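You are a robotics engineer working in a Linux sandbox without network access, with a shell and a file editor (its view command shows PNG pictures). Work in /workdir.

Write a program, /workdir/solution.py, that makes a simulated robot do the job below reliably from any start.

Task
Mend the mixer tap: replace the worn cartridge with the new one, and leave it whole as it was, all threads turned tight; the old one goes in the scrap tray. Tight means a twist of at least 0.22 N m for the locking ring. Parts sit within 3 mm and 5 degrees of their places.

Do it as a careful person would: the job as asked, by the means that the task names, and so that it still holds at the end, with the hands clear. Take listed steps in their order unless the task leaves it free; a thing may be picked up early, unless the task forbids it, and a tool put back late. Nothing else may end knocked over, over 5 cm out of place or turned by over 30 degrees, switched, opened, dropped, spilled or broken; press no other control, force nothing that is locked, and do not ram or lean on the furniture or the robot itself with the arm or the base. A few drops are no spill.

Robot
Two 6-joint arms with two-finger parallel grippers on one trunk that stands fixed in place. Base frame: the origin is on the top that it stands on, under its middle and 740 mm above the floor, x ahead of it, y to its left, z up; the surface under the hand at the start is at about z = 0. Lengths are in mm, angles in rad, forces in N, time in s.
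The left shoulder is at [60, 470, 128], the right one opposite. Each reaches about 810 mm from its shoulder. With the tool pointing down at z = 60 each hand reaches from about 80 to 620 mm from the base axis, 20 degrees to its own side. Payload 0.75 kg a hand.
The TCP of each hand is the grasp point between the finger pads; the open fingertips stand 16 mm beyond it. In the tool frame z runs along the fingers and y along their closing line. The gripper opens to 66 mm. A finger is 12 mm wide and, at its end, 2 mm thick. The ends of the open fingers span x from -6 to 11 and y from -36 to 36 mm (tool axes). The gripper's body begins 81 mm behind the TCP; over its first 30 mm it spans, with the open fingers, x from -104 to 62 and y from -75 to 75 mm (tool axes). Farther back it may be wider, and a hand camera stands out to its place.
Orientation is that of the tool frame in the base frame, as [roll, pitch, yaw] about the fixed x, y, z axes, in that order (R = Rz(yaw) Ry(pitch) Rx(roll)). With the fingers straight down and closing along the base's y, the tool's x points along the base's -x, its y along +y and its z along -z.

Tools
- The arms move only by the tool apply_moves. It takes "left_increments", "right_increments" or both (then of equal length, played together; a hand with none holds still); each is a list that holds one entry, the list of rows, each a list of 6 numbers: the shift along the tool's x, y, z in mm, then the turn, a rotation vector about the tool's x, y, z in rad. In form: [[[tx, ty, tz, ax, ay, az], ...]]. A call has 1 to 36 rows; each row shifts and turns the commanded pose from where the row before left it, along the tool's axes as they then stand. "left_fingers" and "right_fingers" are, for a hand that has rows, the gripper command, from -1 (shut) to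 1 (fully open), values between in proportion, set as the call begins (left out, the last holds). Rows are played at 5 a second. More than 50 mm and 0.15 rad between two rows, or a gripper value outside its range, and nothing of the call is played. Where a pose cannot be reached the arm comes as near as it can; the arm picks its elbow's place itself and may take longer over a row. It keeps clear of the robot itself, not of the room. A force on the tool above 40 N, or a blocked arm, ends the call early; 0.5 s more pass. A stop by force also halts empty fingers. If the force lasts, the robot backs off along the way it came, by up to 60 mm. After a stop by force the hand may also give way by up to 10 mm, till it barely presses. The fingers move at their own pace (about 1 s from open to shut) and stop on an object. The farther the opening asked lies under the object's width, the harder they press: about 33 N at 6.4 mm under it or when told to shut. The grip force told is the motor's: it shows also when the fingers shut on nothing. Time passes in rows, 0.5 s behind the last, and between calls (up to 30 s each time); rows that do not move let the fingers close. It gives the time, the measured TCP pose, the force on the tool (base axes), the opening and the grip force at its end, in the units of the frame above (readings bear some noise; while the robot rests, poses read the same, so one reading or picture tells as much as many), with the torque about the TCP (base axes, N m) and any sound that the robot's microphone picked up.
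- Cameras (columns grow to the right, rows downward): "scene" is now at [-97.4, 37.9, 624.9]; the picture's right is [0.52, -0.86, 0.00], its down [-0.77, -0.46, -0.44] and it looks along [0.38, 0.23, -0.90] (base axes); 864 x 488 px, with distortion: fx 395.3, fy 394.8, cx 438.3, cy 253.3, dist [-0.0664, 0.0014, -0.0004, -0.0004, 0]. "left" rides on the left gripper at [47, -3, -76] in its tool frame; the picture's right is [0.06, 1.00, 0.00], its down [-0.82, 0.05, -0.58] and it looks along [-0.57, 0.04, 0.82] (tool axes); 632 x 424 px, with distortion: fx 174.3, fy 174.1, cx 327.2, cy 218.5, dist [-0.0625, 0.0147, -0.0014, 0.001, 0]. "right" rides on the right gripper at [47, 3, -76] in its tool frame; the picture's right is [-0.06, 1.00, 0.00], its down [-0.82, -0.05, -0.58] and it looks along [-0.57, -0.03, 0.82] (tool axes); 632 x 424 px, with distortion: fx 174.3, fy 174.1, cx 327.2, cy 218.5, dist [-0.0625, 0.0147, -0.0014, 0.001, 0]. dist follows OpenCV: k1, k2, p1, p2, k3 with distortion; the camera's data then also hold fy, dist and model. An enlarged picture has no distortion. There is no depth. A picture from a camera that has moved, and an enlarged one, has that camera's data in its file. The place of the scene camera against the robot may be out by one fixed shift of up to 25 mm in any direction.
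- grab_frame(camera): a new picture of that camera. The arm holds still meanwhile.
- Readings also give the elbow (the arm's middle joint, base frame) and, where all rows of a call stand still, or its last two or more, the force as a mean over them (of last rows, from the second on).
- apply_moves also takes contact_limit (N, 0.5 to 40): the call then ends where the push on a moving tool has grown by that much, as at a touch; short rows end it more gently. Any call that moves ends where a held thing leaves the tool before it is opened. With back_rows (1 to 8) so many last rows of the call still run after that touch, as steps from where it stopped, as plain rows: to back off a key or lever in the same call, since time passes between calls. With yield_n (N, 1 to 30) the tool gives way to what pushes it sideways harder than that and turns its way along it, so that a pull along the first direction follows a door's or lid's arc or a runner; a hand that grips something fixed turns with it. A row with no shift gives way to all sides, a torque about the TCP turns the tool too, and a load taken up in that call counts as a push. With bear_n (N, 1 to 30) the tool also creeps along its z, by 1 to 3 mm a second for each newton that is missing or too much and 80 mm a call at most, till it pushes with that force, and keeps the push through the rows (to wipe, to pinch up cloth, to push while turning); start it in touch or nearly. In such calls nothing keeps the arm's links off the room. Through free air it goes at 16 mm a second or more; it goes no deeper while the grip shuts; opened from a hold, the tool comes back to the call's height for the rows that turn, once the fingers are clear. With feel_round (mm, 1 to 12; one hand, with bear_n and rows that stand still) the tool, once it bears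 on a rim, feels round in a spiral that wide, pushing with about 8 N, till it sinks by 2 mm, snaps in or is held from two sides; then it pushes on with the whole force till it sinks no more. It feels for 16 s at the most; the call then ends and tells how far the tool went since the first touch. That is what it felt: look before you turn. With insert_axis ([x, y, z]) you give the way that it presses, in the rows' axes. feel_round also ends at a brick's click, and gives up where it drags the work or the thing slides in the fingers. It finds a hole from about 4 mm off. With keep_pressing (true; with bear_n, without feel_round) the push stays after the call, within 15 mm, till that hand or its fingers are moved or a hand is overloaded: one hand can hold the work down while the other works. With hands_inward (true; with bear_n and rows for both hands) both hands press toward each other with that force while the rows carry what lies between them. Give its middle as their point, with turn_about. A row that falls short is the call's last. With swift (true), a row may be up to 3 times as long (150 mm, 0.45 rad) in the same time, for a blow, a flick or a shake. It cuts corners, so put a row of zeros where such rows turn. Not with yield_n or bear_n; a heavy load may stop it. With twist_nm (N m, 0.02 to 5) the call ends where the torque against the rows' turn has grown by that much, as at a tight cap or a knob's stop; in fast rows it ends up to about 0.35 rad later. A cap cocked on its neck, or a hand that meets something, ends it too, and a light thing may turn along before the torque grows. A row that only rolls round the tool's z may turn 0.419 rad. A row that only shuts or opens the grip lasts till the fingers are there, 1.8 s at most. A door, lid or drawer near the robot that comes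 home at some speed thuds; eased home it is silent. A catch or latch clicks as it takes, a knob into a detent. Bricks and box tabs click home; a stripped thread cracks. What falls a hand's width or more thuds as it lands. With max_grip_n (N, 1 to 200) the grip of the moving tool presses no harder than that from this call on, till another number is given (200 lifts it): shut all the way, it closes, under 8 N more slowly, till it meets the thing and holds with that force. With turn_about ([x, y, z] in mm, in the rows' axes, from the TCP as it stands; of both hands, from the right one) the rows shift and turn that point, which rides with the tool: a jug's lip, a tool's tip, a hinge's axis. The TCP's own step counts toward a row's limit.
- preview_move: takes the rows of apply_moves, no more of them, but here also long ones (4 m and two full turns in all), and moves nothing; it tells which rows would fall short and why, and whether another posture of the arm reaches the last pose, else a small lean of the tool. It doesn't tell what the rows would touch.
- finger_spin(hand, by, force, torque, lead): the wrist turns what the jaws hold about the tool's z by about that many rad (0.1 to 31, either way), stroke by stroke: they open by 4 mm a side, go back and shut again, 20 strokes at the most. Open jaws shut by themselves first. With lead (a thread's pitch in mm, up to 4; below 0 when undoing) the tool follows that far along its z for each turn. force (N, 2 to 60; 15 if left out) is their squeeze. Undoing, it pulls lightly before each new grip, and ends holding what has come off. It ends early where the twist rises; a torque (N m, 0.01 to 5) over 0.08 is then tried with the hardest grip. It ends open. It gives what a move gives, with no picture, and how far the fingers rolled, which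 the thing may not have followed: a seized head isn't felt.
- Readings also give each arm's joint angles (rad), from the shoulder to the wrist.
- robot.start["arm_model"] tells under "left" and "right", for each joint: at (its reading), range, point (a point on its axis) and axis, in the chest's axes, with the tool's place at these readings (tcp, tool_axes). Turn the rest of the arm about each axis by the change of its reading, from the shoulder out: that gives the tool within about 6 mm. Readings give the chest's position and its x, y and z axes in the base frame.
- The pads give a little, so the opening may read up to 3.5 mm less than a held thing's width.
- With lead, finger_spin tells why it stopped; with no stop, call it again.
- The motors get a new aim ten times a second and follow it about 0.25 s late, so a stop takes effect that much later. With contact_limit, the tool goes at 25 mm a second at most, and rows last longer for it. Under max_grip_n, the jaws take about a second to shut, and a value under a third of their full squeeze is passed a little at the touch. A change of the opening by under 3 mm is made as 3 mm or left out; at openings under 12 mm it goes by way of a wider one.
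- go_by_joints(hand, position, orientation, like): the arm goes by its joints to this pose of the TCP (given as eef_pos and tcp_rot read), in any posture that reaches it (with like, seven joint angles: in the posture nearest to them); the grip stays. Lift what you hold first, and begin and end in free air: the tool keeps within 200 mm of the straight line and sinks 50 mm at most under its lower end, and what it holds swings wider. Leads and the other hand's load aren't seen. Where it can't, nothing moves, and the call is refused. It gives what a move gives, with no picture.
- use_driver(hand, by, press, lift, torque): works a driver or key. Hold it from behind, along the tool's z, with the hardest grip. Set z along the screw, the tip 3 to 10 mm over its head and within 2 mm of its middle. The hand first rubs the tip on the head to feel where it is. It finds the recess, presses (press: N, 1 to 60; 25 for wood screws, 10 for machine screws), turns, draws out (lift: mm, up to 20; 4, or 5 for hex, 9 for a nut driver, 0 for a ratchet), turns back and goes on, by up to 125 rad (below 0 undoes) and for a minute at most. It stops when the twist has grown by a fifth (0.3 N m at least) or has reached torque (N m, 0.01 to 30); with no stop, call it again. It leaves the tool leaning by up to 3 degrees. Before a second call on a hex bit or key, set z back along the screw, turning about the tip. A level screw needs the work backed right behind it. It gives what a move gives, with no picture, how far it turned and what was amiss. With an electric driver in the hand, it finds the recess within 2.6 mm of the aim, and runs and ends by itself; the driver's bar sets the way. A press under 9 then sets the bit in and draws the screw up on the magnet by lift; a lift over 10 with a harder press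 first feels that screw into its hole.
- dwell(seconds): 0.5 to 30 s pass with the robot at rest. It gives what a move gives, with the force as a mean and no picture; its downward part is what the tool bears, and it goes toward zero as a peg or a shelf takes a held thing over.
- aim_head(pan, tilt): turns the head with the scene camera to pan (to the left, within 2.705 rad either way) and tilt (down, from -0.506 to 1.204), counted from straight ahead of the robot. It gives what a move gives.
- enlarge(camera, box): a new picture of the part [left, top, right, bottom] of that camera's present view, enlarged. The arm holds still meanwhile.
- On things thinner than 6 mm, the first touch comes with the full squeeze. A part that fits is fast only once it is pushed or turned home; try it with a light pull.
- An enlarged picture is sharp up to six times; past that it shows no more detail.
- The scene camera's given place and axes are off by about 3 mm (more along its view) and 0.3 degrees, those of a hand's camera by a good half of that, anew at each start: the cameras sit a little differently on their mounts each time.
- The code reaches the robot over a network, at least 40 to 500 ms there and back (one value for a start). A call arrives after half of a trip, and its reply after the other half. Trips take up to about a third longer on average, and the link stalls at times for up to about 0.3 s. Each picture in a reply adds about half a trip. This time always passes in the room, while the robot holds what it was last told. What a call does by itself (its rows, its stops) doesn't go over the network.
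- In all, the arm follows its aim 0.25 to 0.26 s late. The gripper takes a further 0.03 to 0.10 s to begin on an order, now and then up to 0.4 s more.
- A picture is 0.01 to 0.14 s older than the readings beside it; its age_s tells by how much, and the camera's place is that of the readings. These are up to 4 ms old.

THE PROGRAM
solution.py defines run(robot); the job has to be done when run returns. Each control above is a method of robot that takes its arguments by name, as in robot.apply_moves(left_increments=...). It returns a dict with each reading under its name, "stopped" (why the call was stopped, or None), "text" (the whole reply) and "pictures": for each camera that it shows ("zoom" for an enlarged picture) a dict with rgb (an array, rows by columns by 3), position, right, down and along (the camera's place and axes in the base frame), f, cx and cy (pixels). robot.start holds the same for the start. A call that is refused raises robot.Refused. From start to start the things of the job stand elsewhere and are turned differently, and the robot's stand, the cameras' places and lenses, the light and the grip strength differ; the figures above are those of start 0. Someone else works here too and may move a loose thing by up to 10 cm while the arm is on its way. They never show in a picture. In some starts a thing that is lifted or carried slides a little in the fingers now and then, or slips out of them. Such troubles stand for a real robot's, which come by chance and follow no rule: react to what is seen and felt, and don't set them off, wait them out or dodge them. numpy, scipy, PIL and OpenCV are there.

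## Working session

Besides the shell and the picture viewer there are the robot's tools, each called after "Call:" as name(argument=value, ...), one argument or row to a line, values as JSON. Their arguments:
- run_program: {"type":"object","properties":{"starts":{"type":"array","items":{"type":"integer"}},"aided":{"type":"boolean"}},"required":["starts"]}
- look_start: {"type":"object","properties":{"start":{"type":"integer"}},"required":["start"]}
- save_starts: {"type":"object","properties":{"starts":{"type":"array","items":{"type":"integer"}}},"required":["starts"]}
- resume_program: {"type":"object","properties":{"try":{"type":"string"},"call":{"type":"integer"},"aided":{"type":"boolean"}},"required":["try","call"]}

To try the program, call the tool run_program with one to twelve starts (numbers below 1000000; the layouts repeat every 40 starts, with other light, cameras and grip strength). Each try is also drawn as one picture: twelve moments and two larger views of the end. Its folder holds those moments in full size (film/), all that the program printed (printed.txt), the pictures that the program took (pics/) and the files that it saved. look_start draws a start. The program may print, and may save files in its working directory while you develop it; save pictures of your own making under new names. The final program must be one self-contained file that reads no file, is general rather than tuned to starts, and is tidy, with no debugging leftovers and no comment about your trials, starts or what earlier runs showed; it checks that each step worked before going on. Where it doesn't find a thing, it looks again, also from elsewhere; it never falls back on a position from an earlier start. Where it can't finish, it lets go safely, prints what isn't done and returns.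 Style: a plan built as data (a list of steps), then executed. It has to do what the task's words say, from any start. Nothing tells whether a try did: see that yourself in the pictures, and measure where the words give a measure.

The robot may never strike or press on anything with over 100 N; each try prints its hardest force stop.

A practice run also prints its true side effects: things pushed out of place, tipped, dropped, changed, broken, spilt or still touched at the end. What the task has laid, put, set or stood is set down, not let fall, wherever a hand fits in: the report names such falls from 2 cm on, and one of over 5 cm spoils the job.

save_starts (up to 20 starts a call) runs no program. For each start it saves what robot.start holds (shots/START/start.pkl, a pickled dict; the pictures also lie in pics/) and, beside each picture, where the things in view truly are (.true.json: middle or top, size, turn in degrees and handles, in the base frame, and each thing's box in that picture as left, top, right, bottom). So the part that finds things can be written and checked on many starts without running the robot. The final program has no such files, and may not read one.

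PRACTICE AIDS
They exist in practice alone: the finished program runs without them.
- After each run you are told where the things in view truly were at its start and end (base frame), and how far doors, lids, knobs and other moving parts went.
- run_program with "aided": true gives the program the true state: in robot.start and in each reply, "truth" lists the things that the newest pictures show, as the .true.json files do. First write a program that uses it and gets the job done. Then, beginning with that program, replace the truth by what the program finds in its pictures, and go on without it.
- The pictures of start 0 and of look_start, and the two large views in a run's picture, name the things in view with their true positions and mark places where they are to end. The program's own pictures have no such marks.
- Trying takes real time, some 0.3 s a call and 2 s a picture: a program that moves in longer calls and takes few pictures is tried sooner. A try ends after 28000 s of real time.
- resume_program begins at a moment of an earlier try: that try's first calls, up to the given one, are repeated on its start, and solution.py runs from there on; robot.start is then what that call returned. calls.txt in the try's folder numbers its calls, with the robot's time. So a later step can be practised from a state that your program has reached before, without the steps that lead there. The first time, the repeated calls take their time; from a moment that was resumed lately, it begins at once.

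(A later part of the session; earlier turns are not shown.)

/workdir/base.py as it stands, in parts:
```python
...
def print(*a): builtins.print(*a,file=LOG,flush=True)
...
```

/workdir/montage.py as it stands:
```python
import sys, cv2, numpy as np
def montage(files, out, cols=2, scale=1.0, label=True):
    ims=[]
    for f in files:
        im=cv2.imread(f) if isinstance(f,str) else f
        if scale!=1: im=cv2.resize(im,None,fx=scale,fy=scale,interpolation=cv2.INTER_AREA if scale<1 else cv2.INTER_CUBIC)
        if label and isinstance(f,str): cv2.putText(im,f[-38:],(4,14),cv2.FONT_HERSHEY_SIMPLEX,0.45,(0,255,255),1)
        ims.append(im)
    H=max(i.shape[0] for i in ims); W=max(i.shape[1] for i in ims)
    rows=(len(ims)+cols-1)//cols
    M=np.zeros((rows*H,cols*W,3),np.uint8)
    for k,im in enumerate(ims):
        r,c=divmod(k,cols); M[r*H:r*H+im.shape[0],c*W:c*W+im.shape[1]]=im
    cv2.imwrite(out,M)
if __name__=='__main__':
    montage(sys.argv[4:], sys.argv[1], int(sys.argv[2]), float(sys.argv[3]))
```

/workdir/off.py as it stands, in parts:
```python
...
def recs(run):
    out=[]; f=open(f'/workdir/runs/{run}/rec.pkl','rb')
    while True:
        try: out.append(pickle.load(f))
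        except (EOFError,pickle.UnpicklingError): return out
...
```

```bash
cd /workdir; python3 - <<'E'
from off import *
R=recs('045_start329')
for k in (222,223,224): print(k,R[k][0],R[k][1],'\n',R[k][2]['text'][:900],'\n')
R=recs('045_start320')
for k in (151,153,155): print(k,R[k][0],str(R[k][1])[:700],'\n',R[k][2]['text'][:700],'\n')
E
grep -h STOP runs/0[3-4]*/log.txt | awk '{print $4, $(NF-8), $(NF-7), $(NF-6),$(NF-5),$(NF-4)}' | sort | uniq -c | sort -rn | head -40
```

```text
222 apply_moves {'left_increments': [[[-1.4, 0.8, 13.2, 0.013, -0.0233, 0.006]]], 'left_fingers': -1.0} 
 clock: 266.3
left_eef_pos: [168.1, -30.1, 158.0]
left_tcp_rot: [-3.135, -0.012, -0.927]
left_force: [-2.3, 2.8, -0.6]
left_torque: [-0.23, -0.29, 0.06]
left_gripper_width: 52.9
left_gripper_force: 30.0
left_joint angles: [1.363, 0.56, 0.0, 0.986, -0.012, 1.585, -2.705]
left_elbow: [103.1, 265.0, 351.0]
right_eef_pos: [300.5, -469.8, 326.0]
right_tcp_rot: [-3.138, -0.007, -3.142]
right_force: [-0.6, -0.6, 0.4]
right_torque: [0.01, -0.01, -0.03]
right_gripper_width: 66.0
right_gripper_force: 0.0
right_joint angles: [0.003, -0.335, 0.0, 1.585, -0.003, 1.899, 0.002]
right_elbow: [17.0, -469.9, 431.0]
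left joints allow a turn about the tool's z of: [0.349, -5.76]
chest position: [0.1, -0.1, 127.9]
chest axes: [[1.0, 0.0, 0.0], [0.0, 1.0, 0.0], [0.0, 0.0, 1.0]]
head pan, tilt: [0.101, 1.121] 

223 apply_moves {'left_increments': [[[0.6, 0.8, -0.2, -0.006, 0.0021, 0.0019], [0, 0, -0.1, 0, 0, -0.2571], [0, 0, -0.1, 0, 0, -0.2571], [0, 0, -0.1, 0, 0, -0.2571], [0, 0, -0.1, 0, 0, -0.2571], [0, 0, -0.1, 0, 0, -0.2571], [0, 0, -0.1, 0, 0, -0.2571], [0, 0, -0.1, 0, 0, -0.2571]]]} 
 clock: 269.2
left_eef_pos: [190.0, -10.8, 157.9]
left_tcp_rot: [-3.122, -0.064, 0.77]
left_force: [0.5, 2.7, 2.5]
left_torque: [0.26, 0.19, -0.03]
left_gripper_width: 26.5
left_gripper_force: 29.8
left_joint angles: [1.326, 0.552, 0.0, 1.004, -0.047, 1.637, -1.049]
left_elbow: [110.1, 268.0, 352.0]
right_eef_pos: [300.5, -469.8, 326.0]
right_tcp_rot: [-3.138, -0.007, -3.142]
right_force: [0.6, 0.4, -0.7]
right_torque: [0.01, 0.01, 0.01]
right_gripper_width: 66.0
right_gripper_force: 0.1
right_joint angles: [0.003, -0.335, 0.0, 1.585, -0.003, 1.899, 0.002]
right_elbow: [17.0, -469.9, 431.0]
left joints allow a turn about the tool's z of: [1.92, -4.014]
chest position: [0.1, -0.1, 127.9]
chest axes: [[1.0, 0.0, 0.0], [0.0, 1.0, 0.0], [0.0, 0.0, 1.0]]
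head pan, tilt: [0.101, 1.121]
stops so far: 1, the hardest at 47 N
stopped in row 8 (left hand): the force on the tool passed its limit at 4 

224 apply_moves {'left_increments': [[[0.6, -1.2, -8.3, -0.013, -0.021, 0.0029], [0, 0, -0.1, 0, 0, -0.2571], [0, 0, -0.1, 0, 0, -0.2571], [0, 0, -0.1, 0, 0, -0.2571], [0, 0, -0.1, 0, 0, -0.2571], [0, 0, -0.1, 0, 0, -0.2571], [0, 0, -0.1, 0, 0, -0.2571], [0, 0, -0.1, 0, 0, -0.2571]]]} 
 clock: 270.9
left_eef_pos: [195.8, -6.8, 158.8]
left_tcp_rot: [3.13, -0.06, 1.143]
left_force: [0.0, -1.6, -0.3]
left_torque: [0.21, -0.04, 0.09]
left_gripper_width: 0.0
left_gripper_force: 21.2
left_joint angles: [1.312, 0.532, 0.0, 1.033, -0.047, 1.616, -0.689]
left_elbow: [111.9, 273.2, 356.0]
right_eef_pos: [300.5, -469.8, 326.0]
right_tcp_rot: [-3.138, -0.007, -3.142]
right_force: [0.6, -0.2, 0.2]
right_torque: [-0.03, -0.02, -0.02]
right_gripper_width: 66.0
right_gripper_force: 0.2
right_joint angles: [0.003, -0.335, 0.0, 1.585, -0.003, 1.899, 0.002]
right_elbow: [17.0, -469.9, 431.0]
left joints allow a turn about the tool's z of: [2.269, -3.665]
chest position: [0.1, -0.1, 127.9]
chest axes: [[1.0, 0.0, 0.0], [0.0, 1.0, 0.0], [0.0, 0.0, 1.0]]
head pan, tilt: [0.101, 1.121]
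stops so far: 1, the hardest at 47 N
stopped in row 3 (left hand): the held thing left the tool; the command 

151 apply_moves {'left_increments': [[[1.0, -1.8, 4.2, -0.0103, -0.006, -0.002], [-0.0, -0.1, 0.3, 0.0003, -0.0048, 0.0001], [-9.0, 1.0, -13.9, 0.0242, 0.0141, 0.119], [-5.8, -1.7, 0.1, -0.0001, -0.0001, 0.1191], [-5.9, -1.1, 0.2, -0.0003, -0.0001, 0.1191], [-6.0, -0.4, 0.3, -0.0006, -0.0001, 0.1191], [-6.0, 0.3, 0.4, -0.001, 0.0, 0.1191], [-6.0, 1.0, 0.7, -0.0014, 0.0003, 0.1191], [-5.8, 1.6, 0.9, -0.0019, 0.0007, 0.119], [-5.7, 2.1, 1.2, -0.0022, 0.0012, 0.119], [-5.5, 2.6, 1.4, -0.0021, 0.0015, 0.119], [-5.2, 3.1, 1.5, -0.0016, 0.0016, 0.119], [-4.9, 3.7, 1.4, -0.0012, 0.0017, 0.119], [-4.4, 4.3, 1.5, -0.0011, 0.002, 0.119], [-3.7, 4.9, 1.4, -0.0009, 0.0024, 0.119], [-2.9, 5.4, 1.2, -0.0005, 0.0024, 0.11 
 clock: 325.4
left_eef_pos: [389.4, 70.2, 234.9]
left_tcp_rot: [-3.128, 0.019, 0.164]
left_force: [-5.2, 5.7, -2.6]
left_torque: [-0.11, -0.17, -0.02]
left_gripper_width: 65.9
left_gripper_force: 0.1
left_joint angles: [0.878, 0.819, 0.0, 0.248, 0.009, 2.096, -2.096]
left_elbow: [226.0, 270.2, 290.2]
right_eef_pos: [300.3, -470.1, 326.1]
right_tcp_rot: [-3.14, -0.007, -3.138]
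right_force: [-0.5, -0.3, 0.1]
right_torque: [0.02, -0.01, 0.02]
right_gripper_width: 65.9
right_gripper_force: 0.1
right_joint angles: [0.002, -0.337, 0.0, 1.585, -0.003, 1.901, -0.003]
right_elbow: [16.9, -470.0, 430.9]
left joints allow a turn about the tool's z of: [0.873, -5.061]
chest position: [-0.1, 0.0, 128.0]
c 

153 apply_moves {'left_increments': [[[-2.5, -2.0, -21.1, -0.0825, 0.0485, -0.0034], [-2.2, -0.3, 8.5, 0.0345, -0.0179, -0.0632], [-2.0, -0.1, 8.5, 0.0345, -0.0179, -0.0632], [-7.3, -9.1, -15.9, -0.0161, 0.0053, -0.1247], [-4.7, -5.4, 0.7, 0.0003, -0.0003, -0.1249], [-4.0, -5.9, 0.7, 0.0004, -0.0002, -0.1247], [-3.2, -6.3, 0.7, 0.0004, -0.0001, -0.1245], [-2.4, -6.7, 0.7, 0.0004, -0.0, -0.1243], [-1.5, -6.9, 0.7, 0.0004, 0.0001, -0.1241], [-0.7, -7.0, 0.7, 0.0004, 0.0001, -0.1239], [0.2, -7.1, 0.7, 0.0004, 0.0002, -0.1237], [1.1, -7.0, 0.7, 0.0003, 0.0003, -0.1235], [1.9, -6.8, 0.6, 0.0003, 0.0003, -0.1233], [2.7, -6.5, 0.6, 0.0002, 0.0004, -0.123], [3.5, -6.1, 0.6, 0.0002, 0.0004, -0.1228], [4.2, -5.6, 0.6 
 clock: 327.6
left_eef_pos: [378.3, 68.9, 228.6]
left_tcp_rot: [-3.075, 0.019, 0.518]
left_force: [19.7, -25.0, 19.9]
left_torque: [-0.27, -0.21, 0.06]
left_gripper_width: 65.9
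left_gripper_force: 0.0
left_joint angles: [0.897, 0.901, 0.0, 0.106, 0.009, 2.203, -1.723]
left_elbow: [229.8, 257.1, 267.8]
right_eef_pos: [300.3, -470.2, 326.1]
right_tcp_rot: [-3.14, -0.007, -3.138]
right_force: [0.5, -0.7, 0.9]
right_torque: [-0.01, 0.01, -0.01]
right_gripper_width: 65.9
right_gripper_force: 0.2
right_joint angles: [0.002, -0.337, 0.0, 1.585, -0.003, 1.901, -0.003]
right_elbow: [16.9, -470.0, 430.9]
left joints allow a turn about the tool's z of: [1.222, -4.712]
chest position: [-0.1, 0.0, 128.0]
 

155 apply_moves {'left_increments': [[[0.3, -1.8, -11.3, -0.0837, 0.0208, -0.0046], [-10.6, 1.6, -4.2, -0.0123, 0.0006, 0.0849], [-10.4, 2.6, -4.2, -0.0123, 0.0006, 0.0849], [-10.1, 2.8, -2.7, -0.0054, 0.0004, 0.0833], [-9.8, 3.6, -2.7, -0.0054, 0.0004, 0.0833], [-8.8, 6.2, 7.1, 0.01, -0.0064, 0.0831], [-8.2, 7.0, 7.1, 0.01, -0.0064, 0.0831], [1.1, -0.7, -0.0, 0.0131, -0.0074, -0.0048]]]} 
 clock: 329.9
left_eef_pos: [381.5, 68.5, 223.1]
left_tcp_rot: [-3.068, 0.026, 0.522]
left_force: [-1.2, 1.1, -6.0]
left_torque: [0.03, -0.06, 0.05]
left_gripper_width: 65.9
left_gripper_force: 0.1
left_joint angles: [0.89, 0.892, 0.0, 0.148, 0.016, 2.178, -1.723]
left_elbow: [230.0, 259.0, 269.9]
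left hand out of reach, approached as far as the arm can: row 1 (row 1: joint 3, 5 at its end (1 is at the shoulder); short by 11.0 mm and 0.087 rad)
right_eef_pos: [300.3, -470.2, 326.1]
right_tcp_rot: [-3.14, -0.007, -3.138]
right_force: [-0.1, -0.5, 0.1]
right_torque: [0.0, 0.05, 0.0]
right_gripper_width: 65.9
right_gripper_force: 0.1
right_joint angles: [0.002, -0.337, 0.0, 1.585, -0.003, 1.901, 
```

```bash
cd /workdir; ls; wc -l src/*; cat build.sh; grep -n "hurdle" src/*
```

```text
an1.py
an10.py
an11.py
an12.py
an13.py
an14.py
an15.py
an16.py
an17.py
an18.py
an19.py
an2.py
an20.py
an21.py
an22.py
an23.py
an24.py
an25.py
an26.py
an3.py
an4.py
an5.py
an6.py
an7.py
an8.py
an9.py
ba.py
ba2.py
base.py
build.sh
dev.py
dev_awk.py
dev_drop.py
dev_exp.py
dev_fall.py
dev_slip.py
dev_tail.py
dev_truth.py
ed.py
exp.py
fl.sh
g1.py
g2.py
g3.py
g4.py
hands.pkl
lg.py
lib.py
mc.pkl
mc.py
mc2.pkl
mc2.py
mc3.log
mc3.py
mc4.py
mc5.pkl
mc5.py
mc6.py
model1.py
montage.py
names.py
off.py
pics
plot.py
real.pkl
rec.py
runs
sh1.py
shots
sl.py
solution.py
src
src_v1
src_v2
src_v3
src_v4
src_v5
src_v6
src_v7
src_v8
src_v9
start0
survey.py
t1.py
t10.py
t11.py
t12.py
t13.py
t14.py
t15.py
t16.py
t17.py
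t2.py
t3.py
t4.py
t5.py
t6.py
t7.py
t8.py
t9.py
tw.py
v
    19 src/10_head.py
    94 src/20_poses.py
   396 src/30_hand.py
   193 src/40_view.py
    80 src/50_models.py
   144 src/55_calib.py
   180 src/57_parts.py
   186 src/58_match.py
   101 src/59_fallen.py
   103 src/60_table.py
   717 src/70_job.py
    38 src/80_plan.py
  2251 total
#!/bin/bash
# build.sh [extra files...]: solution.py = src + extras
cd /workdir; cat src/[1-8]*.py "$@" > solution.py; mkdir -p /tmp/b; (cd /tmp/b && python3 -c "import runpy; runpy.run_path('/workdir/solution.py')" && python3 /workdir/names.py /workdir/solution.py); wc -l solution.py
src/30_hand.py:131:        self.hurdle = lambda place: 0   # how much higher than usual a place has to be passed
src/30_hand.py:267:        first, last = (max(height + self.hurdle(end[:2, 3]), end[2, 3]) for end in (start, goal))
src/30_hand.py:278:            pose = frame(np.r_[place, max(first + (last - first) * share, height + self.hurdle(place))], goal[:3, :3])
src/60_table.py:86:    def hurdle(self, places):
src/70_job.py:54:                    height = max(TRAVEL + self.table.hurdle(near), place[2] + 62)
src/70_job.py:175:        score -= 0.5 * self.table.hurdle(places) + 0.2 * self.table.hurdle((places + self.tap[:3, 3]) / 2)
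src/70_job.py:480:        patches = [patch for patch in self.table.newcomers(views) if length(patch - fall) < 300 or not self.table.hurdle(patch)]
src/70_job.py:635:        hand.hurdle = hand.other.hurdle = self.table.hurdle
```

```bash
cd /workdir; cat src/70_job* 
```

```text
# ---------------------------------------------------------------- the job

TILTS = [0.0, 0.17, -0.17, 0.34, -0.34, 0.5, -0.5]
PITCH = 2.0 / (2 * np.pi)           # of the ring's thread, per rad
THREAD = 6.0                        # the ring's way from the start of the thread to its seat
STROKE = 2.7                        # the last joint turns this far to either side on the ring
TIGHT = 0.48                        # N m as read: 0.22, the wrist's own friction and a margin


def best_first(options):
    """The things in pairs of a score and a thing, from the highest score down."""
    return [thing for _, thing in sorted(options, key=lambda option: -option[0])]


class Job:
    def __init__(self, robot):
        self.head = Head(robot)
        self.hands = [Hand(robot, side) for side in ("left", "right")]
        self.hands[0].other, self.hands[1].other = self.hands[::-1]
        self.hand = None            # the one that works at the tap
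        self.tap = self.table = self.tray = None
        self.places = {}            # where the parts that are off the tap were last seen
        self.fallen = set()         # those of them that may not stand on their feet, ready to be picked

    def seat(self, part):
        return raised(self.tap, part.seat)

    def lose(self, part, pose):
        """Note that a part has fallen from about this pose."""
        self.places[part] = upright([*pose[:2, 3], 0])
        self.fallen.add(part)

    # -- looking

    def spot(self, eye, part, near, reach):
        """The pose of a part that stands within reach of a place, as one camera sees it from where it is; or None."""
        rise, lean = (9, 0.01) if eye is self.hand else (24, 0.05)
        whole = eye.look() if reach > 150 else eye.look(part.bounds(near, reach))
        for guess in Match(whole, part).candidates(near, reach, 3):
            pose = Match(eye.look(part.bounds(guess, 25)), part).standing(guess, 8, rise, lean)
            if pose is not None:
                return pose
        return None

    def over(self, hand, place, wrists, back=0):
        """Poses that the hand can go to, with its last joint at these angles, to look down on a place from about that far back."""
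        for wrist in wrists:
            options = []
            for distance, berth in product((back, 0), (165, 210)):
                toward = placed(upright(place, hand.yaw_for(place, wrist)), [distance, 0, 0])[:2] - hand.chain.shoulder
                near = hand.chain.shoulder + unit(toward) * np.clip(length(toward), 250, 520)
                near = POST + unit(near - POST) * max(length(near - POST), berth)
                if hand.distance(near) < 560:
                    height = max(TRAVEL + self.table.hurdle(near), place[2] + 62)
                    options.append(pointing_down([*near, height], hand.yaw_for(near, wrist)))
            options.sort(key=lambda tool: tool[2, 3] > TRAVEL + 40)
            yield from islice((tool for tool in options if clearance(tool, 66, self.table.fixed) > 10 and hand.way_to(tool)), 1)

    def lookouts(self, hand, part):
        """Poses of the hand from which a part may be seen, each with a place and a reach to search."""
        if part in self.places:
            near = self.places[part]
            for grip in islice(self.grips(hand, part, near), 1):
                yield backed(grip, TRAVEL - 20 - grip[2, 3]), near, 125
        seen = self.spot(self.head, part, self.tap, 450)
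        places = [pose[:3, 3] for pose in (seen, self.places.get(part)) if pose is not None]
        for place in places + [self.tap[:3, 3], *around(self.tap[:3, 3], 200)[::2]]:
            for tool in self.over(hand, place, (np.pi - 0.3, 1, -1)):
                yield tool, upright([*place[:2], 0]), 220

    def search(self, hand, part):
        for tool, near, reach in self.lookouts(hand, part):
            hand.travel(tool, TRAVEL)
            pose = self.spot(hand, part, near, reach)
            if pose is not None:
                self.places[part] = pose if hand is self.hand or near[2, 3] > 20 else hand.level_by(pose)
                return
        self.fallen.add(part)
        raise Trouble("the %s is not to be found" % part.name)

    def see_on_tap(self, part, wrist=None):
        """The pose of a part on the tap in the frame of its seat, or None. With a wrist angle, the hand goes there first."""
        hand, seat = self.hand, self.seat(part)
        for change in (0, 1.0):
            if wrist is not None or change:
                wrist = hand.angles[5] if wrist is None else wrist
                tool = part.grip_at(seat, self.yaw_on_tap(wrist - change * np.sign(wrist + 0.01)))
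                hand.travel(part.above(tool, 12), TRAVEL if length((hand.tool - seat)[:2, 3]) > 15 else 0)
            pose = Match(hand.look(part.bounds(raised(seat, 8), 18)), part).standing(raised(seat, 9), 3, 15)
            if pose is not None:
                return inverse(seat) @ pose
        return None

    def is_on_tap(self, part):
        """Whether a part is on the tap. If it left the fingers there, this is looked at."""
        if part not in self.places:
            return True
        if self.hand.part is part or length((self.places[part] - self.tap)[:2, 3]) > 40:
            return False
        self.use(self.hand)
        self.hand.fingers(part.opening)
        self.hand.travel(pointing_down([*self.tap[:2, 3], TRAVEL + 5], self.hand.yaw_for(self.tap[:2, 3], 0)), TRAVEL)
        if self.see_on_tap(part) is None:
            return False
        del self.places[part]
        self.fallen.discard(part)
        return True

    def is_seated(self, part, play):
        """Whether a part is seen on the tap, the right way round and no more than play over its seat."""
        seen = self.see_on_tap(part, None if length((self.hand.tool - self.tap)[:2, 3]) < 15 else 0)
        if seen is None:
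            self.lose(part, self.tap)
            return False
        return seen[2, 3] < play and (part is not LEVER or abs(yaw_of(seen)) < 0.065)

    def check_hold(self, hand):
        """Measure how the part lies in the fingers now. False if that cannot be seen."""
        part = hand.part
        for margin in (12, 30):
            pose = Match(hand.look(part.bounds(hand.tool @ hand.held, margin)), part).in_fingers(hand.tool, hand.held)
            if pose is not None:
                hand.held = inverse(hand.tool) @ pose
                return True
            hand.feel_hold()
        return False

    def see_tray(self, views):
        for view in views:
            tray = find_tray(view, self.tap, 600) if self.tray is None else find_tray(view, self.tray, 160)
            if tray is not None:
                self.tray = tray
                return True
        return False

    def see_tray_under(self, hand):
        view = hand.look()
        if hand.part is not None:
            view.cover(balls_at(hand.tool @ hand.held, hand.part.balls))
        return self.see_tray([view])

    # -- choosing

    def obstacles(self, but):
        loose = [balls_at(pose, part.balls) for part, pose in self.places.items() if part is not but]
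        return np.vstack([self.table.fixed, *loose])

    def grips(self, hand, part, pose):
        """The tool poses in which the hand can take a part from where it stands, the best first."""
        obstacles, found = self.obstacles(part), []
        obstacles = obstacles[(length(obstacles[:, :2] - pose[:2, 3]) < 260) & (obstacles[:, 2] > pose[2, 3] - 15)]
        obstacles = np.vstack([obstacles, [0, 0, -1e3, 0]])
        for tilt in TILTS:
            for yaw in part.grip_yaws:
                grip = part.grip_at(pose, yaw, tilt)
                gap = min(clearance(grip, part.opening, obstacles), 22,
                          10 + rod_clearance(placed(pose, [0, 0, 2 * part.radius]), -grip[:3, 2], part.radius, obstacles))
                wrist = wrapped(yaw_of(grip) - hand.yaw_for(grip[:2, 3], 0))
                if gap > 0 and abs(wrist) < 2.95:
                    useless = part is LEVER and not self.seats(part, inverse(grip) @ pose)
                    found.append((gap - part.tilt_cost * abs(tilt) - abs(wrist) - 6 * part.blindness(yaw) - 15 * useless, grip))
        return (grip for grip in best_first(found) if hand.gets_to(grip))

    def can_take(self, hand, part):
        self.use(hand)
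        return next(self.grips(hand, part, self.places[part]), None) is not None

    def parking(self, part, hands):
        """Free places on the table that these hands reach, the best first."""
        self.table.update(self.head.survey())
        obstacles, nearest = (self.obstacles(None), 300) if part in self.fallen else (self.obstacles(part), 220)
        places = self.table.plan.points[::4, ::4].reshape(-1, 3)
        room = np.minimum(self.table.room(places), cKDTree(obstacles[:, :2]).query(places[:, :2])[0] - 25)
        score = np.minimum(room, 95) - 0.1 * length(places - self.tap[:3, 3]) - 0.3 * np.maximum(200 - length(places[:, :2] - POST), 0)
        score -= 0.5 * self.table.hurdle(places) + 0.2 * self.table.hurdle((places + self.tap[:3, 3]) / 2)
        for distance in (hand.distance(places) for hand in hands):
            score -= 0.2 * np.maximum(distance - 430, 0) + np.maximum(nearest - distance, 0)
            score -= 1e3 * ((distance < 220) | (distance > 565) | (room < 45))
        return [places[k] for k in np.argsort(-score)[:60] if score[k] > -500]

    def tray_places(self):
        """Places on the tray's floor, from its middle outward."""
        return placed(self.tray, sorted(([x, y, 0] for x in span(30, 15) for y in span(12, 12)), key=length))

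    def in_tray(self, place, margin):
        return self.tray is not None and bool(np.all(np.abs(placed(inverse(self.tray), place)[:2]) < TRAY - margin))

    def is_scrapped(self, pose):
        return self.in_tray(placed(pose, WORN.middle), 15)

    def stance(self, hand, part, held, places, landing=None):
        """The best pose for putting down a part, held like this, at the first of these places that has room for it."""
        obstacles, landing = self.obstacles(part), part.landing(held) if landing is None else landing
        nearest, lean = cKDTree(obstacles[:, :2]), lean_of(landing)
        for least, place in product((12, 3), places):
            found = []
            for wrist in np.arange(-2.4, 2.5, 0.4):
                pose = upright(place, hand.yaw_for(place, wrist) - yaw_of(landing @ inverse(held))) @ landing
                tool, own = pose @ inverse(held), balls_at(pose, part.balls)
                gap = min(clearance(tool, part.opening, obstacles), rod_clearance(place, [0, 0, 1], part.radius, obstacles) + 4, 40)
                if place[2] == 0:
                    gap = min(gap, (self.table.room(own) - own[:, 3]).min(), (nearest.query(own[:, :2])[0] - own[:, 3] - 25).min())
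                if gap > least:
                    handy = pose[:2, 2] @ unit(hand.chain.shoulder - place[:2])     # lying with its top toward the arm
                    found.append((gap + 20 * handy - 2 * abs(wrist - hand.angles[5]) - abs(wrist), pose))
            lying = lean > 1 and least > 3      # it has to be taken up again, in a better grip
            for pose in best_first(found)[:3 if lying else None]:
                if hand.gets_to(pose @ inverse(held)) and (not lying or self.fallen_grip(self.hand, part, pose, part.pinches, lean - 0.5)):
                    return pose
        return None

    def yaw_on_tap(self, wrist):
        """The tool's yaw against the tap when the last joint stands at wrist."""
        return self.hand.yaw_for(self.tap[:2, 3], wrist) - yaw_of(self.tap)

    def seats(self, part, held):
        """The poses on the tap to which the hand can bring a part that it holds like this."""
        if part is RING:
            yaws = [self.yaw_on_tap(STROKE) - yaw_of(inverse(held))] if held[2, 2] < -0.992 else []
        else:
            yaws = [0] if part is LEVER else [0, np.pi]
        seats = [self.seat(part) @ upright([0, 0, 0], yaw) for yaw in yaws]
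        return [seat for seat in seats if all(self.hand.reaches(raised(seat, z) @ inverse(held)) for z in (0, part.clear / 2 - 2.5))]

    # -- handling

    def use(self, hand):
        """Get a hand ready for work: empty, with its camera measured and the other hand out of its way."""
        hand.other.withdraw()
        if hand.part is not None:
            self.put_aside(hand, [hand])
        if not hand.measured:
            Calibration(hand).add_fingers(hand.look())

    def grasp(self, hand, part, pose, grip):
        """From just above a part at a pose, go down to a grip and shut the fingers."""
        hand.settle(part.above(grip, 8), 0.8)
        if hand.lower(grip, 4, slanting=True):
            if hand.tool[2, 3] > grip[2, 3] + 5:
                raise Trouble("the fingers met something at the %s" % part.name)
            grip = at_height(grip, hand.tool[2, 3] + 2)
        for _ in range(4):
            hand.settle(grip, 0.8, 1.3)
            excess = hand.fingers(0) - part.width
            if abs(excess) < 2.5:
                hand.held, hand.girth = inverse(hand.tool) @ pose, part.width
                return
            if hand.width < 4:
                break
            hand.fingers(part.opening)
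            grip = backed(grip, 2 * np.sign(excess))        # the parts are wider toward the foot
        raise Trouble("the fingers missed the %s" % part.name)

    def let_go(self, hand, part):
        hand.fingers(max(part.opening, hand.width + 20))
        hand.part = None
        hand.move(part.above(hand.tool, 12), 6)

    def carry(self, hand, pose):
        """Take the carried part to a pose, and see there how it lies in the fingers."""
        hand.travel(pose @ inverse(hand.held), TRAVEL + max(0, hand.held[2, 3] - 62))
        return self.check_hold(hand)

    def set_down(self, hand, pose):
        """Stand the carried part, which hangs over a pose, there. One that counts as fallen is left however it lands."""
        part, doubt = hand.part, 24 if hand.part in self.fallen else 10
        hand.move(raised(pose, doubt + 2) @ inverse(hand.held), 6)
        hand.settle(raised(pose, doubt) @ inverse(hand.held), 1.5, 3)
        swings = length(inverse(hand.held)[:2, 3]) > 30         # held by its arm, the lever gives way and no touch is felt
        touched = hand.lower(raised(pose, -4 if swings else -doubt - 2) @ inverse(hand.held), 2)
        if part not in self.fallen and (not touched or (hand.tool @ hand.held)[2, 3] > pose[2, 3] + doubt - 2):
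            self.fallen.add(part)
            raise Trouble("the %s did not come down on its foot" % part.name)
        hand.press(0)
        self.places[part] = upright([*(hand.tool @ hand.held)[:2, 3], pose[2, 3]], yaw_of(hand.tool @ hand.held))
        self.let_go(hand, part)

    def put_aside(self, hand, hands, landing=None):
        pose = self.stance(hand, hand.part, hand.held, self.parking(hand.part, hands), landing)
        if pose is None:
< truncated lines 281-414 >
...se(hand.held)

    def push(self, most):
        """Push harder and harder. True as soon as the part is heard to snap in."""
        hand, snapped = self.hand, False
        for force in np.arange(3, most + 1, 2):
            hand.press(force)
            snapped = "snap" in hand.heard
            if snapped:
                break
        hand.press(0)
        return snapped

    def leave_on_tap(self, part, play):
        self.places.pop(part, None)
        self.let_go(self.hand, part)
        if not self.is_seated(part, play):
            raise Trouble("the %s does not sit right" % part.name)

    def tighten(self, rise):
        """Turn the ring, which stands that far over its seat, down till the twist is there."""
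        hand, turned = self.hand, 0.0
        for _ in range(150):
            if -hand.twist > TIGHT:
                return hand.press(0)
            left = rise / PITCH - turned
            if hand.angles[5] < 0.1 - STROKE or length((hand.tool - self.tap)[:2, 3]) > 3.5:
                self.take_new_hold(STROKE, max(left, 0) * PITCH)
            before = hand.angles[5]
            if -hand.twist < 0.2:
                turn = min(np.clip(left - 1.8, 0.15, 0.9), before + STROKE, 0.04 + max(turned, 0))
                hand.roll(turn, 3, PITCH * turn, twist_nm=0.6)
            else:
                hand.roll(0.02)
            turned += before - hand.angles[5]
        raise Trouble("the locking ring does not get tight")

    def free_hands(self):
        """After trouble: put down what is carried, open the fingers and lift the hands."""
        for hand in self.hands:
            if hand.part is not None and not hand.holds():
                if hand.width > 4:
                    hand.lower(at_height(hand.tool, 30), 3)
                self.lose(hand.part, hand.tool)
                hand.part = None
            if hand.part is not None:
                hand.move(backed(hand.tool, np.clip(TRAVEL - 15 - hand.tool[2, 3], 0, 60)), 4)
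                self.put_aside(hand, [hand])
            if hand.tool[2, 3] < TRAVEL - 5:
                hand.press(0)
                hand.fingers(min(hand.width + 20, 66))
                hand.move(backed(hand.tool, TRAVEL - hand.tool[2, 3]), 8)

    # -- fallen parts

    def likely_places(self, part):
        """Where the middle of a fallen part may lie: on the tap, where the table has changed, where the head does not see."""
        fall = self.places.get(part, self.tap)[:3, 3] * [1, 1, 0]
        if length(fall - self.tap[:3, 3]) < 70:
            yield placed(self.seat(part), [0, 0, 15 + MIDDLE])
        self.finish()
        views = self.head.survey()
        self.see_tray(views)
        known = [(other, self.seat(other)) for other in (LEVER, RING)] + [item for item in self.places.items() if item[0] is not part]
        for view, (other, pose) in product(views, known):
            view.cover(balls_at(pose, other.balls))
        patches = [patch for patch in self.table.newcomers(views) if length(patch - fall) < 300 or not self.table.hurdle(patch)]
        eye, patches = views[0].pose[:3, 3], sorted(patches, key=lambda patch: length(patch - fall))[:7]
        for patch in patches + [eye + (fall - eye) * eye[2] / (eye[2] - height) for height in (20, 130)]:
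            for floor, side in ((0, 1), (BLOCK_TOP, -1)):
                place = np.r_[(patch + (eye - patch) * (floor + MIDDLE) / eye[2])[:2], floor + MIDDLE]
                if side * (np.abs(placed(inverse(self.tap), place)[:2]) - BLOCK).max() > -12:
                    yield place

    def see_fallen(self, hand, part, place):
        """The sighting of a part that lies near a place, or None."""
        self.use(hand)
        hand.fingers(66)
        sighting = Sighting(part, place, 15 if is_perched(place) else 3 if hand is self.hand else 8)
        for tool in self.over(hand, place, (-2.1, 0, 2.1), 10 if is_perched(place) else 70):
            hand.travel(tool, TRAVEL)
            sighting.add(hand, 45)
        return sighting if len(sighting.views) > 1 and sighting.settle(45) else None

    def sightings(self, part):
        """Sightings of a fallen part, each with the hand that made it. The second hand comes if the first one cannot take it."""
        for place in self.likely_places(part):
            for hand in (hand for hand in (self.hand, self.hand.other) if hand.distance(place) < 590):
                sighting = self.see_fallen(hand, part, place)
                if sighting is None:
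                    break
                yield hand, sighting

    def fallen_grip(self, hand, part, pose, pinches, most_lean=4.0):
        """The best grip for a fallen part, with its pinch and the lean with which the part is then put down; or None."""
        floor, middle, found = part.lowest(pose), placed(pose, part.middle), []
        obstacles = self.obstacles(part) if self.tray is None else np.vstack([self.obstacles(part), balls_at(self.tray, RIM_BALLS)])
        gaps = length(obstacles[:, :3] - middle) - obstacles[:, 3]
        obstacles = obstacles[(gaps > 25 * is_perched(middle)) & (gaps < 300) & (obstacles[:, 2] > floor - 15)]
        obstacles = np.vstack([obstacles, [0, 0, -1e3, 0]])
        for pinch in pinches:
            in_the_way = np.vstack([obstacles, balls_at(pose, pinch.spurs)])
            for tool in pinch.tools[(pose @ pinch.tools)[:, 2, 2] < -np.cos(0.87 if hand is self.hand else 0.35)]:
                grip = pose @ tool
                spare = hand_height(grip, pinch.opening) - floor
                if spare < 1:
                    continue
                landing = part.landing(inverse(tool)) if pinch in part.pinches else raised(pose, -floor)
                lean, height = lean_of(landing), placed(landing, part.middle)[2]
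                gap = min(clearance(grip, pinch.opening, in_the_way, SNUG), spare, hand_height(landing @ tool, pinch.opening), 5)
                if gap > 0.5 and lean < most_lean and height < max(LOW_MIDDLE, middle[2] - floor + 1):
                    slant, cramped = np.pi - lean_of(grip), max(260 - hand.distance(backed(grip, 150)[:3, 3]), 0)
                    awkward = 2 * slant + 6 * abs(grip[2, 1]) + 0.3 * cramped + 0.15 * height - 0.4 * pinch.width
                    found.append((gap - 12 * lean - awkward, (grip, pinch, lean)))
        for grip, pinch, lean in best_first(found):
            start = backed(grip, 55)
            if all(clearance(raised(start, z), 66, obstacles, SNUG) > 5 for z in range(0, 200, 40)):
                if hand.reaches(grip, 0.08) and hand.gets_to(grip) and hand.way_to(start):
                    return grip, pinch, lean
        return None

    def close_in(self, hand, sighting):
        """Go to a fallen part and look again. Gives grip, pinch and lean; None if it is out of reach or not there after all."""
        part = sighting.part
        for _ in range(3):
            pose = sighting.pose
            hold = self.fallen_grip(hand, part, pose, part.pinches) or self.fallen_grip(hand, part, pose, part.makeshifts)
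            if hold is None:
                break
            grip, pinch, lean = hold
            hand.travel(backed(grip, 55), TRAVEL)
            sighting.place = np.r_[placed(pose, part.middle)[:2], sighting.place[2]]
            sighting.add(hand, 20)
            if not sighting.settle(20):
                break
            if part.alike(sighting.pose[:3, :3], pose[:3, :3]):
                point = placed(grip, [0, 0, pinch.short])
                return frame(placed(sighting.pose @ inverse(pose), point) - point) @ grip, pinch, lean
        return None

    def turn_over(self, hand, sighting):
        """Take a fallen part and put it down on its foot, or else so that it lies better. False if it is out of reach."""
        hold = self.close_in(hand, sighting)
        if hold is None:
            return False
        part, pose, (grip, pinch, lean) = sighting.part, sighting.pose, hold
        hand.fingers(pinch.opening)
        hand.move(backed(grip, 45))
        hand.settle(backed(grip, 40), 1.0)
        if not hand.lower(grip, 3, slanting=True):
            hand.settle(grip, 1.0)
        hand.press(0)
        hand.part, hand.held, hand.girth = part, inverse(hand.tool) @ pose, pinch.width - 2
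        hand.feel_hold()
        if is_perched(sighting.place):
            hand.move(raised(hand.tool, 40), 3)
        else:
            hand.move(raised(hand.tool, 10), 3)
            hand.move(backed(hand.tool, 50))
        as_it_lay = frame([0, 0, pose[2, 3] - part.lowest(pose)], pose[:3, :3])
        self.put_aside(hand, [self.hand, hand], part.landing(hand.held, lean) if pinch in part.pinches else as_it_lay)
        return True

    def stand_up(self, part):
        """Find a fallen part and handle it till it is seen to stand on its foot. The worn cartridge may also lie in the tray."""
        for _ in range(7):
            for hand, sighting in self.sightings(part):
                pose = sighting.pose
                if pose[2, 2] > 0.97 and not is_perched(sighting.place):
                    self.places[part] = upright([*pose[:2, 3], sighting.place[2] - MIDDLE], yaw_of(pose))
                    if self.can_take(hand, part):
                        return self.fallen.remove(part)
                if part is WORN and self.is_scrapped(pose):
                    self.places[part] = pose
                    return self.fallen.remove(part)
                if self.turn_over(hand, sighting):
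                    break
            else:
                raise Trouble("the %s has fallen where it cannot be seen or reached" % part.name)
        raise Trouble("the %s does not stay on its foot" % part.name)

    # -- the steps of the plan

    def find_tap(self):
        views = self.head.survey()
        self.tap, score = max(map(find_block, views), key=lambda sighting: sighting[1])
        if score < 0.85:
            raise Trouble("the tap is not in sight")
        hub = placed(self.tap, [0, 0, HUB_TOP])
        close = self.head.look(around(hub, 70))
        mark = find_mark(close, hub, 70)
        if mark is not None:
            self.tap = at_height(mark_pose(close, mark, HUB_TOP), 0)
        able = [hand for hand in self.hands if hand.distance(hub) <= max(REACH + 20, hand.other.distance(hub))]
        goal = self.tray if self.see_tray(views) else self.tap
        self.hand = min(able, key=lambda hand: hand.distance(goal[:3, 3]))

    def calibrate(self):
        self.finish()
        hand, calibration, overviews = self.hand, Calibration(self.hand), self.head.survey()
        calibration.origin = self.tap
        for wrist, aside, height in [(0, 0, 255), (-2.1, 20, 236), (0, 20, 236), (2.1, 20, 236),
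                                     (1, 0, 250), (-1, 10, 250), (2.8, 0, 240)]:
            middle = calibration.tap[:3, 3]
            yaw = hand.yaw_for(middle, wrist)
            hand.travel(pointing_down(middle + rotation([0, 0, yaw]) @ [-aside / 2, aside, height], yaw), height)
            if not calibration.fingers:
                calibration.add_fingers(hand.look())
            calibration.add_tap(hand.look(np.vstack([around(middle + [0, 0, BLOCK_TOP], 105), around(middle + [0, 0, HUB_TOP], 30)])))
            if calibration.agreeing() >= 4:
                break
        else:
            raise Trouble("the pictures of the tap do not agree")
        if hand.distance(calibration.tap[:3, 3]) > max(REACH, hand.other.distance(calibration.tap[:3, 3])):
            self.hand = hand.other
            raise Trouble("the tap is too far for the %s arm" % hand.side)
        self.head.shift = calibration.tap[:3, 3] - self.tap[:3, 3]
        for view in overviews:
            view.pose = frame(self.head.shift) @ view.pose
        self.tap = calibration.tap
        self.table = Table(overviews, self.tap, self.hands)
        hand.hurdle = hand.other.hurdle = self.table.hurdle

    def find_new(self):
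        pose = self.spot(self.hand, NEW, self.tap, 260)
        if pose is None:
            self.search(self.hand, NEW)
        else:
            self.places[NEW] = pose

    def remove(self, part):
        if self.is_on_tap(part):
            self.take_off(part)
        elif part in self.fallen:
            self.stand_up(part)
        if self.hand.part is part:
            self.put_aside(self.hand, [self.hand])

    def scrap_worn(self):
        if self.tray is None and not self.see_tray(self.head.survey()):
            raise Trouble("the scrap tray is not in sight")
        for _ in range(5):
            if WORN in self.fallen and not self.is_on_tap(WORN):
                self.stand_up(WORN)
                if self.is_scrapped(self.places[WORN]):
                    return
            plain = inverse(WORN.grip_at(np.eye(4), 0))
            able = [hand for hand in (self.hand, self.hand.other) if self.stance(hand, WORN, plain, self.tray_places()) is not None]
            if not able:
                raise Trouble("the scrap tray cannot be reached")
            hand = able[0]
            self.fetch(hand, WORN)
            pose = self.stance(hand, WORN, hand.held, self.tray_places())
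            if pose is None:
                raise Trouble("the scrap tray cannot be reached in this grip")
            self.carry(hand, raised(pose, 45))
            if not self.see_tray_under(hand):
                hand.move(at_height(hand.tool, TRAVEL - 10))
                if not self.see_tray_under(hand):
                    self.see_tray(self.head.survey())
            elif self.in_tray(pose[:3, 3], 32):
                self.set_down(hand, pose)
                self.see_tray_under(hand)
                if self.is_scrapped(self.places[WORN]):
                    return
        raise Trouble("the worn cartridge is not in the scrap tray")

    def fit_new(self):
        hand = self.hand
        if self.is_on_tap(NEW) and self.is_seated(NEW, 4.5):
            return
        tool = self.bring_over(NEW)
        hand.lower(raised(tool, 1), 2, 10)
        self.push(7)
        if hand.tool[2, 3] > tool[2, 3] + 5.5:
            raise Trouble("the new cartridge does not go in")
        self.leave_on_tap(NEW, 4.5)

    def fit_ring(self):
        hand = self.hand
        if self.is_on_tap(RING) and self.is_seated(RING, 1.5):
            rise = self.grip_on_tap(RING, STROKE)
        else:
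            tool, rise = self.bring_over(RING), THREAD
            hand.lower(tool, 2.5, 6)
            if hand.tool[2, 3] > tool[2, 3] + THREAD + 4:
                raise Trouble("the locking ring does not go over the cartridge")
            hand.part = None
            del self.places[RING]
        self.tighten(rise)
        self.leave_on_tap(RING, 1.5)

    def fit_lever(self):
        tool = self.bring_over(LEVER)
        self.hand.lower(raised(tool, 2), 2.5, 10)
        if not self.push(33):
            raise Trouble("the lever does not snap on")
        self.leave_on_tap(LEVER, 2)

    def finish(self):
        for hand in self.hands:
            hand.withdraw()
```

```bash
cd /workdir; sed -n 276,420p src/70_job.py; cat src/80_plan.py
```

```text
        self.let_go(hand, part)

    def put_aside(self, hand, hands, landing=None):
        pose = self.stance(hand, hand.part, hand.held, self.parking(hand.part, hands), landing)
        if pose is None:
            raise Trouble("there is no room for the %s" % hand.part.name)
        self.carry(hand, raised(pose, 30))
        self.set_down(hand, pose)

    def pick(self, hand, part):
        """Find a part and lift it. False if it has to be looked for again or stands out of this hand's reach."""
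        self.use(hand)
        hand.fingers(part.opening)
        self.search(hand, part)
        pose = self.places[part]
        grip = next(self.grips(hand, part, pose), None)
        if grip is None:
            return False
        high = backed(grip, TRAVEL - 20 - grip[2, 3])
        hand.travel(high, 0 if length((high - hand.tool)[:2, 3]) < 20 else TRAVEL)
        hand.move(part.above(grip, 16))
        seen = Match(hand.look(part.bounds(pose, 18)), part).standing(pose, 9, 6, 0.01 if hand is self.hand else 0.03)
        if seen is None:
            hand.move(high)
            return False
        self.places[part] = seen
        turn = wrapped(yaw_of(seen) - yaw_of(pose)) if part is LEVER else 0
        self.grasp(hand, part, seen, upright(seen[:3, 3], turn) @ frame(-pose[:3, 3]) @ grip)
        hand.part = part
        hand.move(backed(hand.tool, 8), 3)
        hand.move(backed(hand.tool, 30 if abs(grip[2, 2]) > 0.995 else 110))
        self.check_hold(hand)
        return True

    def fetch(self, hand, part):
        """Get a part into this hand from wherever it is, by way of the other hand if need be."""
        other = hand.other
        for _ in range(8):
            if hand.part is part:
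                return
            if other.part is part:
                self.put_aside(other, self.hands)
            elif self.is_on_tap(part):
                self.take_off(part)
            elif part in self.fallen:
                self.stand_up(part)
            elif not self.can_take(hand, part) and self.can_take(other, part):
                self.pick(other, part)
            elif not self.pick(hand, part) and not any(self.can_take(each, part) for each in (hand, other)):
                self.fallen.add(part)
        raise Trouble("the %s cannot be picked up" % part.name)

    def grip_on_tap(self, part, wrist):
        """Take hold of a part on the tap, with the last joint as near to wrist as may be. Gives its height over its seat."""
        hand = self.hand
        self.use(hand)
        hand.fingers(part.opening)

        def wrist_for(yaw):
            """The wrist angle that suits the part when it is turned by yaw."""
            return wrist if part is RING else wrist + wrapped(yaw - self.yaw_on_tap(wrist), np.pi)

        seen = self.see_on_tap(part, wrist_for(0))
        if seen is None:
            raise Trouble("the %s is not to be seen on the tap" % part.name)
        pose = self.seat(part) @ upright([0, 0, seen[2, 3]], yaw_of(seen))
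        grip = part.grip_at(at_height(self.tap, pose[2, 3]), self.yaw_on_tap(wrist_for(yaw_of(seen))))
        if length(difference(part.above(grip, 12), hand.tool)[3:]) > 0.1:
            hand.travel(part.above(grip, 12), 0)
        self.grasp(hand, part, pose, grip)
        return seen[2, 3]

    def take_new_hold(self, wrist, rise):
        """Open, swing the last joint round and take hold of the ring, which stands that far over its seat, again."""
        hand, pose = self.hand, raised(self.seat(RING), rise)
        hand.press(0)
        hand.fingers(RING.opening)
        hand.roll(hand.angles[5] - wrist, pace=0.41)
        hand.settle(RING.grip_at(pose, self.yaw_on_tap(wrist)), 1.0, 2.0)
        if abs(hand.fingers(0) - RING.width) > 3:
            raise Trouble("the fingers missed the locking ring")
        hand.held = inverse(hand.tool) @ pose

    def pull_loose(self, part):
        hand = self.hand
        self.grip_on_tap(part, 0)
        level = hand.tool[2, 3]
        for force in np.arange(1, 30, 1.5):
            hand.press(-force)
            if hand.tool[2, 3] > level + 2.5:
                return
        raise Trouble("the %s does not come off" % part.name)

    def unscrew(self):
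        hand = self.hand
        rise = self.grip_on_tap(RING, -STROKE)
        for _ in range(8):
            start = hand.angles[5]
            for _ in range(3):
                turn = min(STROKE - hand.angles[5], 2 * STROKE / 3)
                hand.roll(-turn, 0, -PITCH * turn)
            rise = min(rise + PITCH * (hand.angles[5] - start), THREAD)
            if rise > THREAD - 0.6:
                level = hand.tool[2, 3]
                hand.move(raised(hand.tool, 8), 3)
                if hand.tool[2, 3] > level + 4.5:
                    return
            self.take_new_hold(-STROKE, rise)
        raise Trouble("the locking ring does not come off")

    def take_off(self, part):
        """Loosen a part and lift it clear of the tap."""
        hand = self.hand
        if part is RING:
            self.unscrew()
        else:
            self.pull_loose(part)
        hand.part, self.places[part] = part, self.tap
        clear = upright([*self.tap[:2, 3], part.seat + part.clear], yaw_of(hand.tool @ hand.held))
        if not any(hand.move(clear @ inverse(hand.held), 3) for _ in range(3)):
            raise Trouble("the %s is stuck on the tap" % part.name)
        self.check_hold(hand)

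    def bring_over(self, part):
        """Fetch a part and hold it exactly over its seat, just clear of the tap. Gives the tool's pose for the seated part."""
        hand, gap = self.hand, part.clear - 5
        for _ in range(3):
            self.fetch(hand, part)
            seats = self.seats(part, hand.held)
            if seats:
                break
            self.put_aside(hand, [hand])
        else:
            raise Trouble("the %s cannot be brought to its seat in this grip" % part.name)
        seat = min(seats, key=lambda seat: abs(hand.true.solve(seat @ inverse(hand.held))[5]))
        if not self.carry(hand, raised(seat, gap + 6)):
            raise Trouble("it cannot be seen how the %s lies in the fingers" % part.name)
        hand.settle(raised(seat, gap) @ inverse(hand.held), 0.4)
        return seat @ inverse(hand.held)

    def push(self, most):
        """Push harder and harder. True as soon as the part is heard to snap in."""
        hand, snapped = self.hand, False
        for force in np.arange(3, most + 1, 2):
            hand.press(force)
PLAN = [
    ("find the tap", Job.find_tap),
    ("measure the arm against the tap", Job.calibrate),
    ("find the new cartridge", Job.find_new),
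    ("pull the lever off and put it aside", Job.remove, LEVER),
    ("unscrew the locking ring and put it aside", Job.remove, RING),
    ("pull the worn cartridge out and put it in the scrap tray", Job.scrap_worn),
    ("put the new cartridge in", Job.fit_new),
    ("screw the locking ring tight", Job.fit_ring),
    ("push the lever on", Job.fit_lever),
    ("take the hands away", Job.finish),
]
ATTEMPTS = 4


def attempt(robot, action, *arguments):
    """Do an action. False, with the reason printed, if it ran into trouble."""
    try:
        action(*arguments)
        return True
    except (Trouble, robot.Refused, ValueError) as trouble:
        print("Trouble: %s." % trouble)
        return False


def run(robot):
    job = Job(robot)
    for number, (_, step, *arguments) in enumerate(PLAN):
        for _ in range(ATTEMPTS):
            if attempt(robot, step, job, *arguments):
                break
            attempt(robot, job.free_hands)
        else:
            attempt(robot, job.free_hands)
            attempt(robot, job.finish)
            print("Not done: %s." % "; ".join(name for name, *_ in PLAN[number:]))
            return
    print("The tap is mended.")
```

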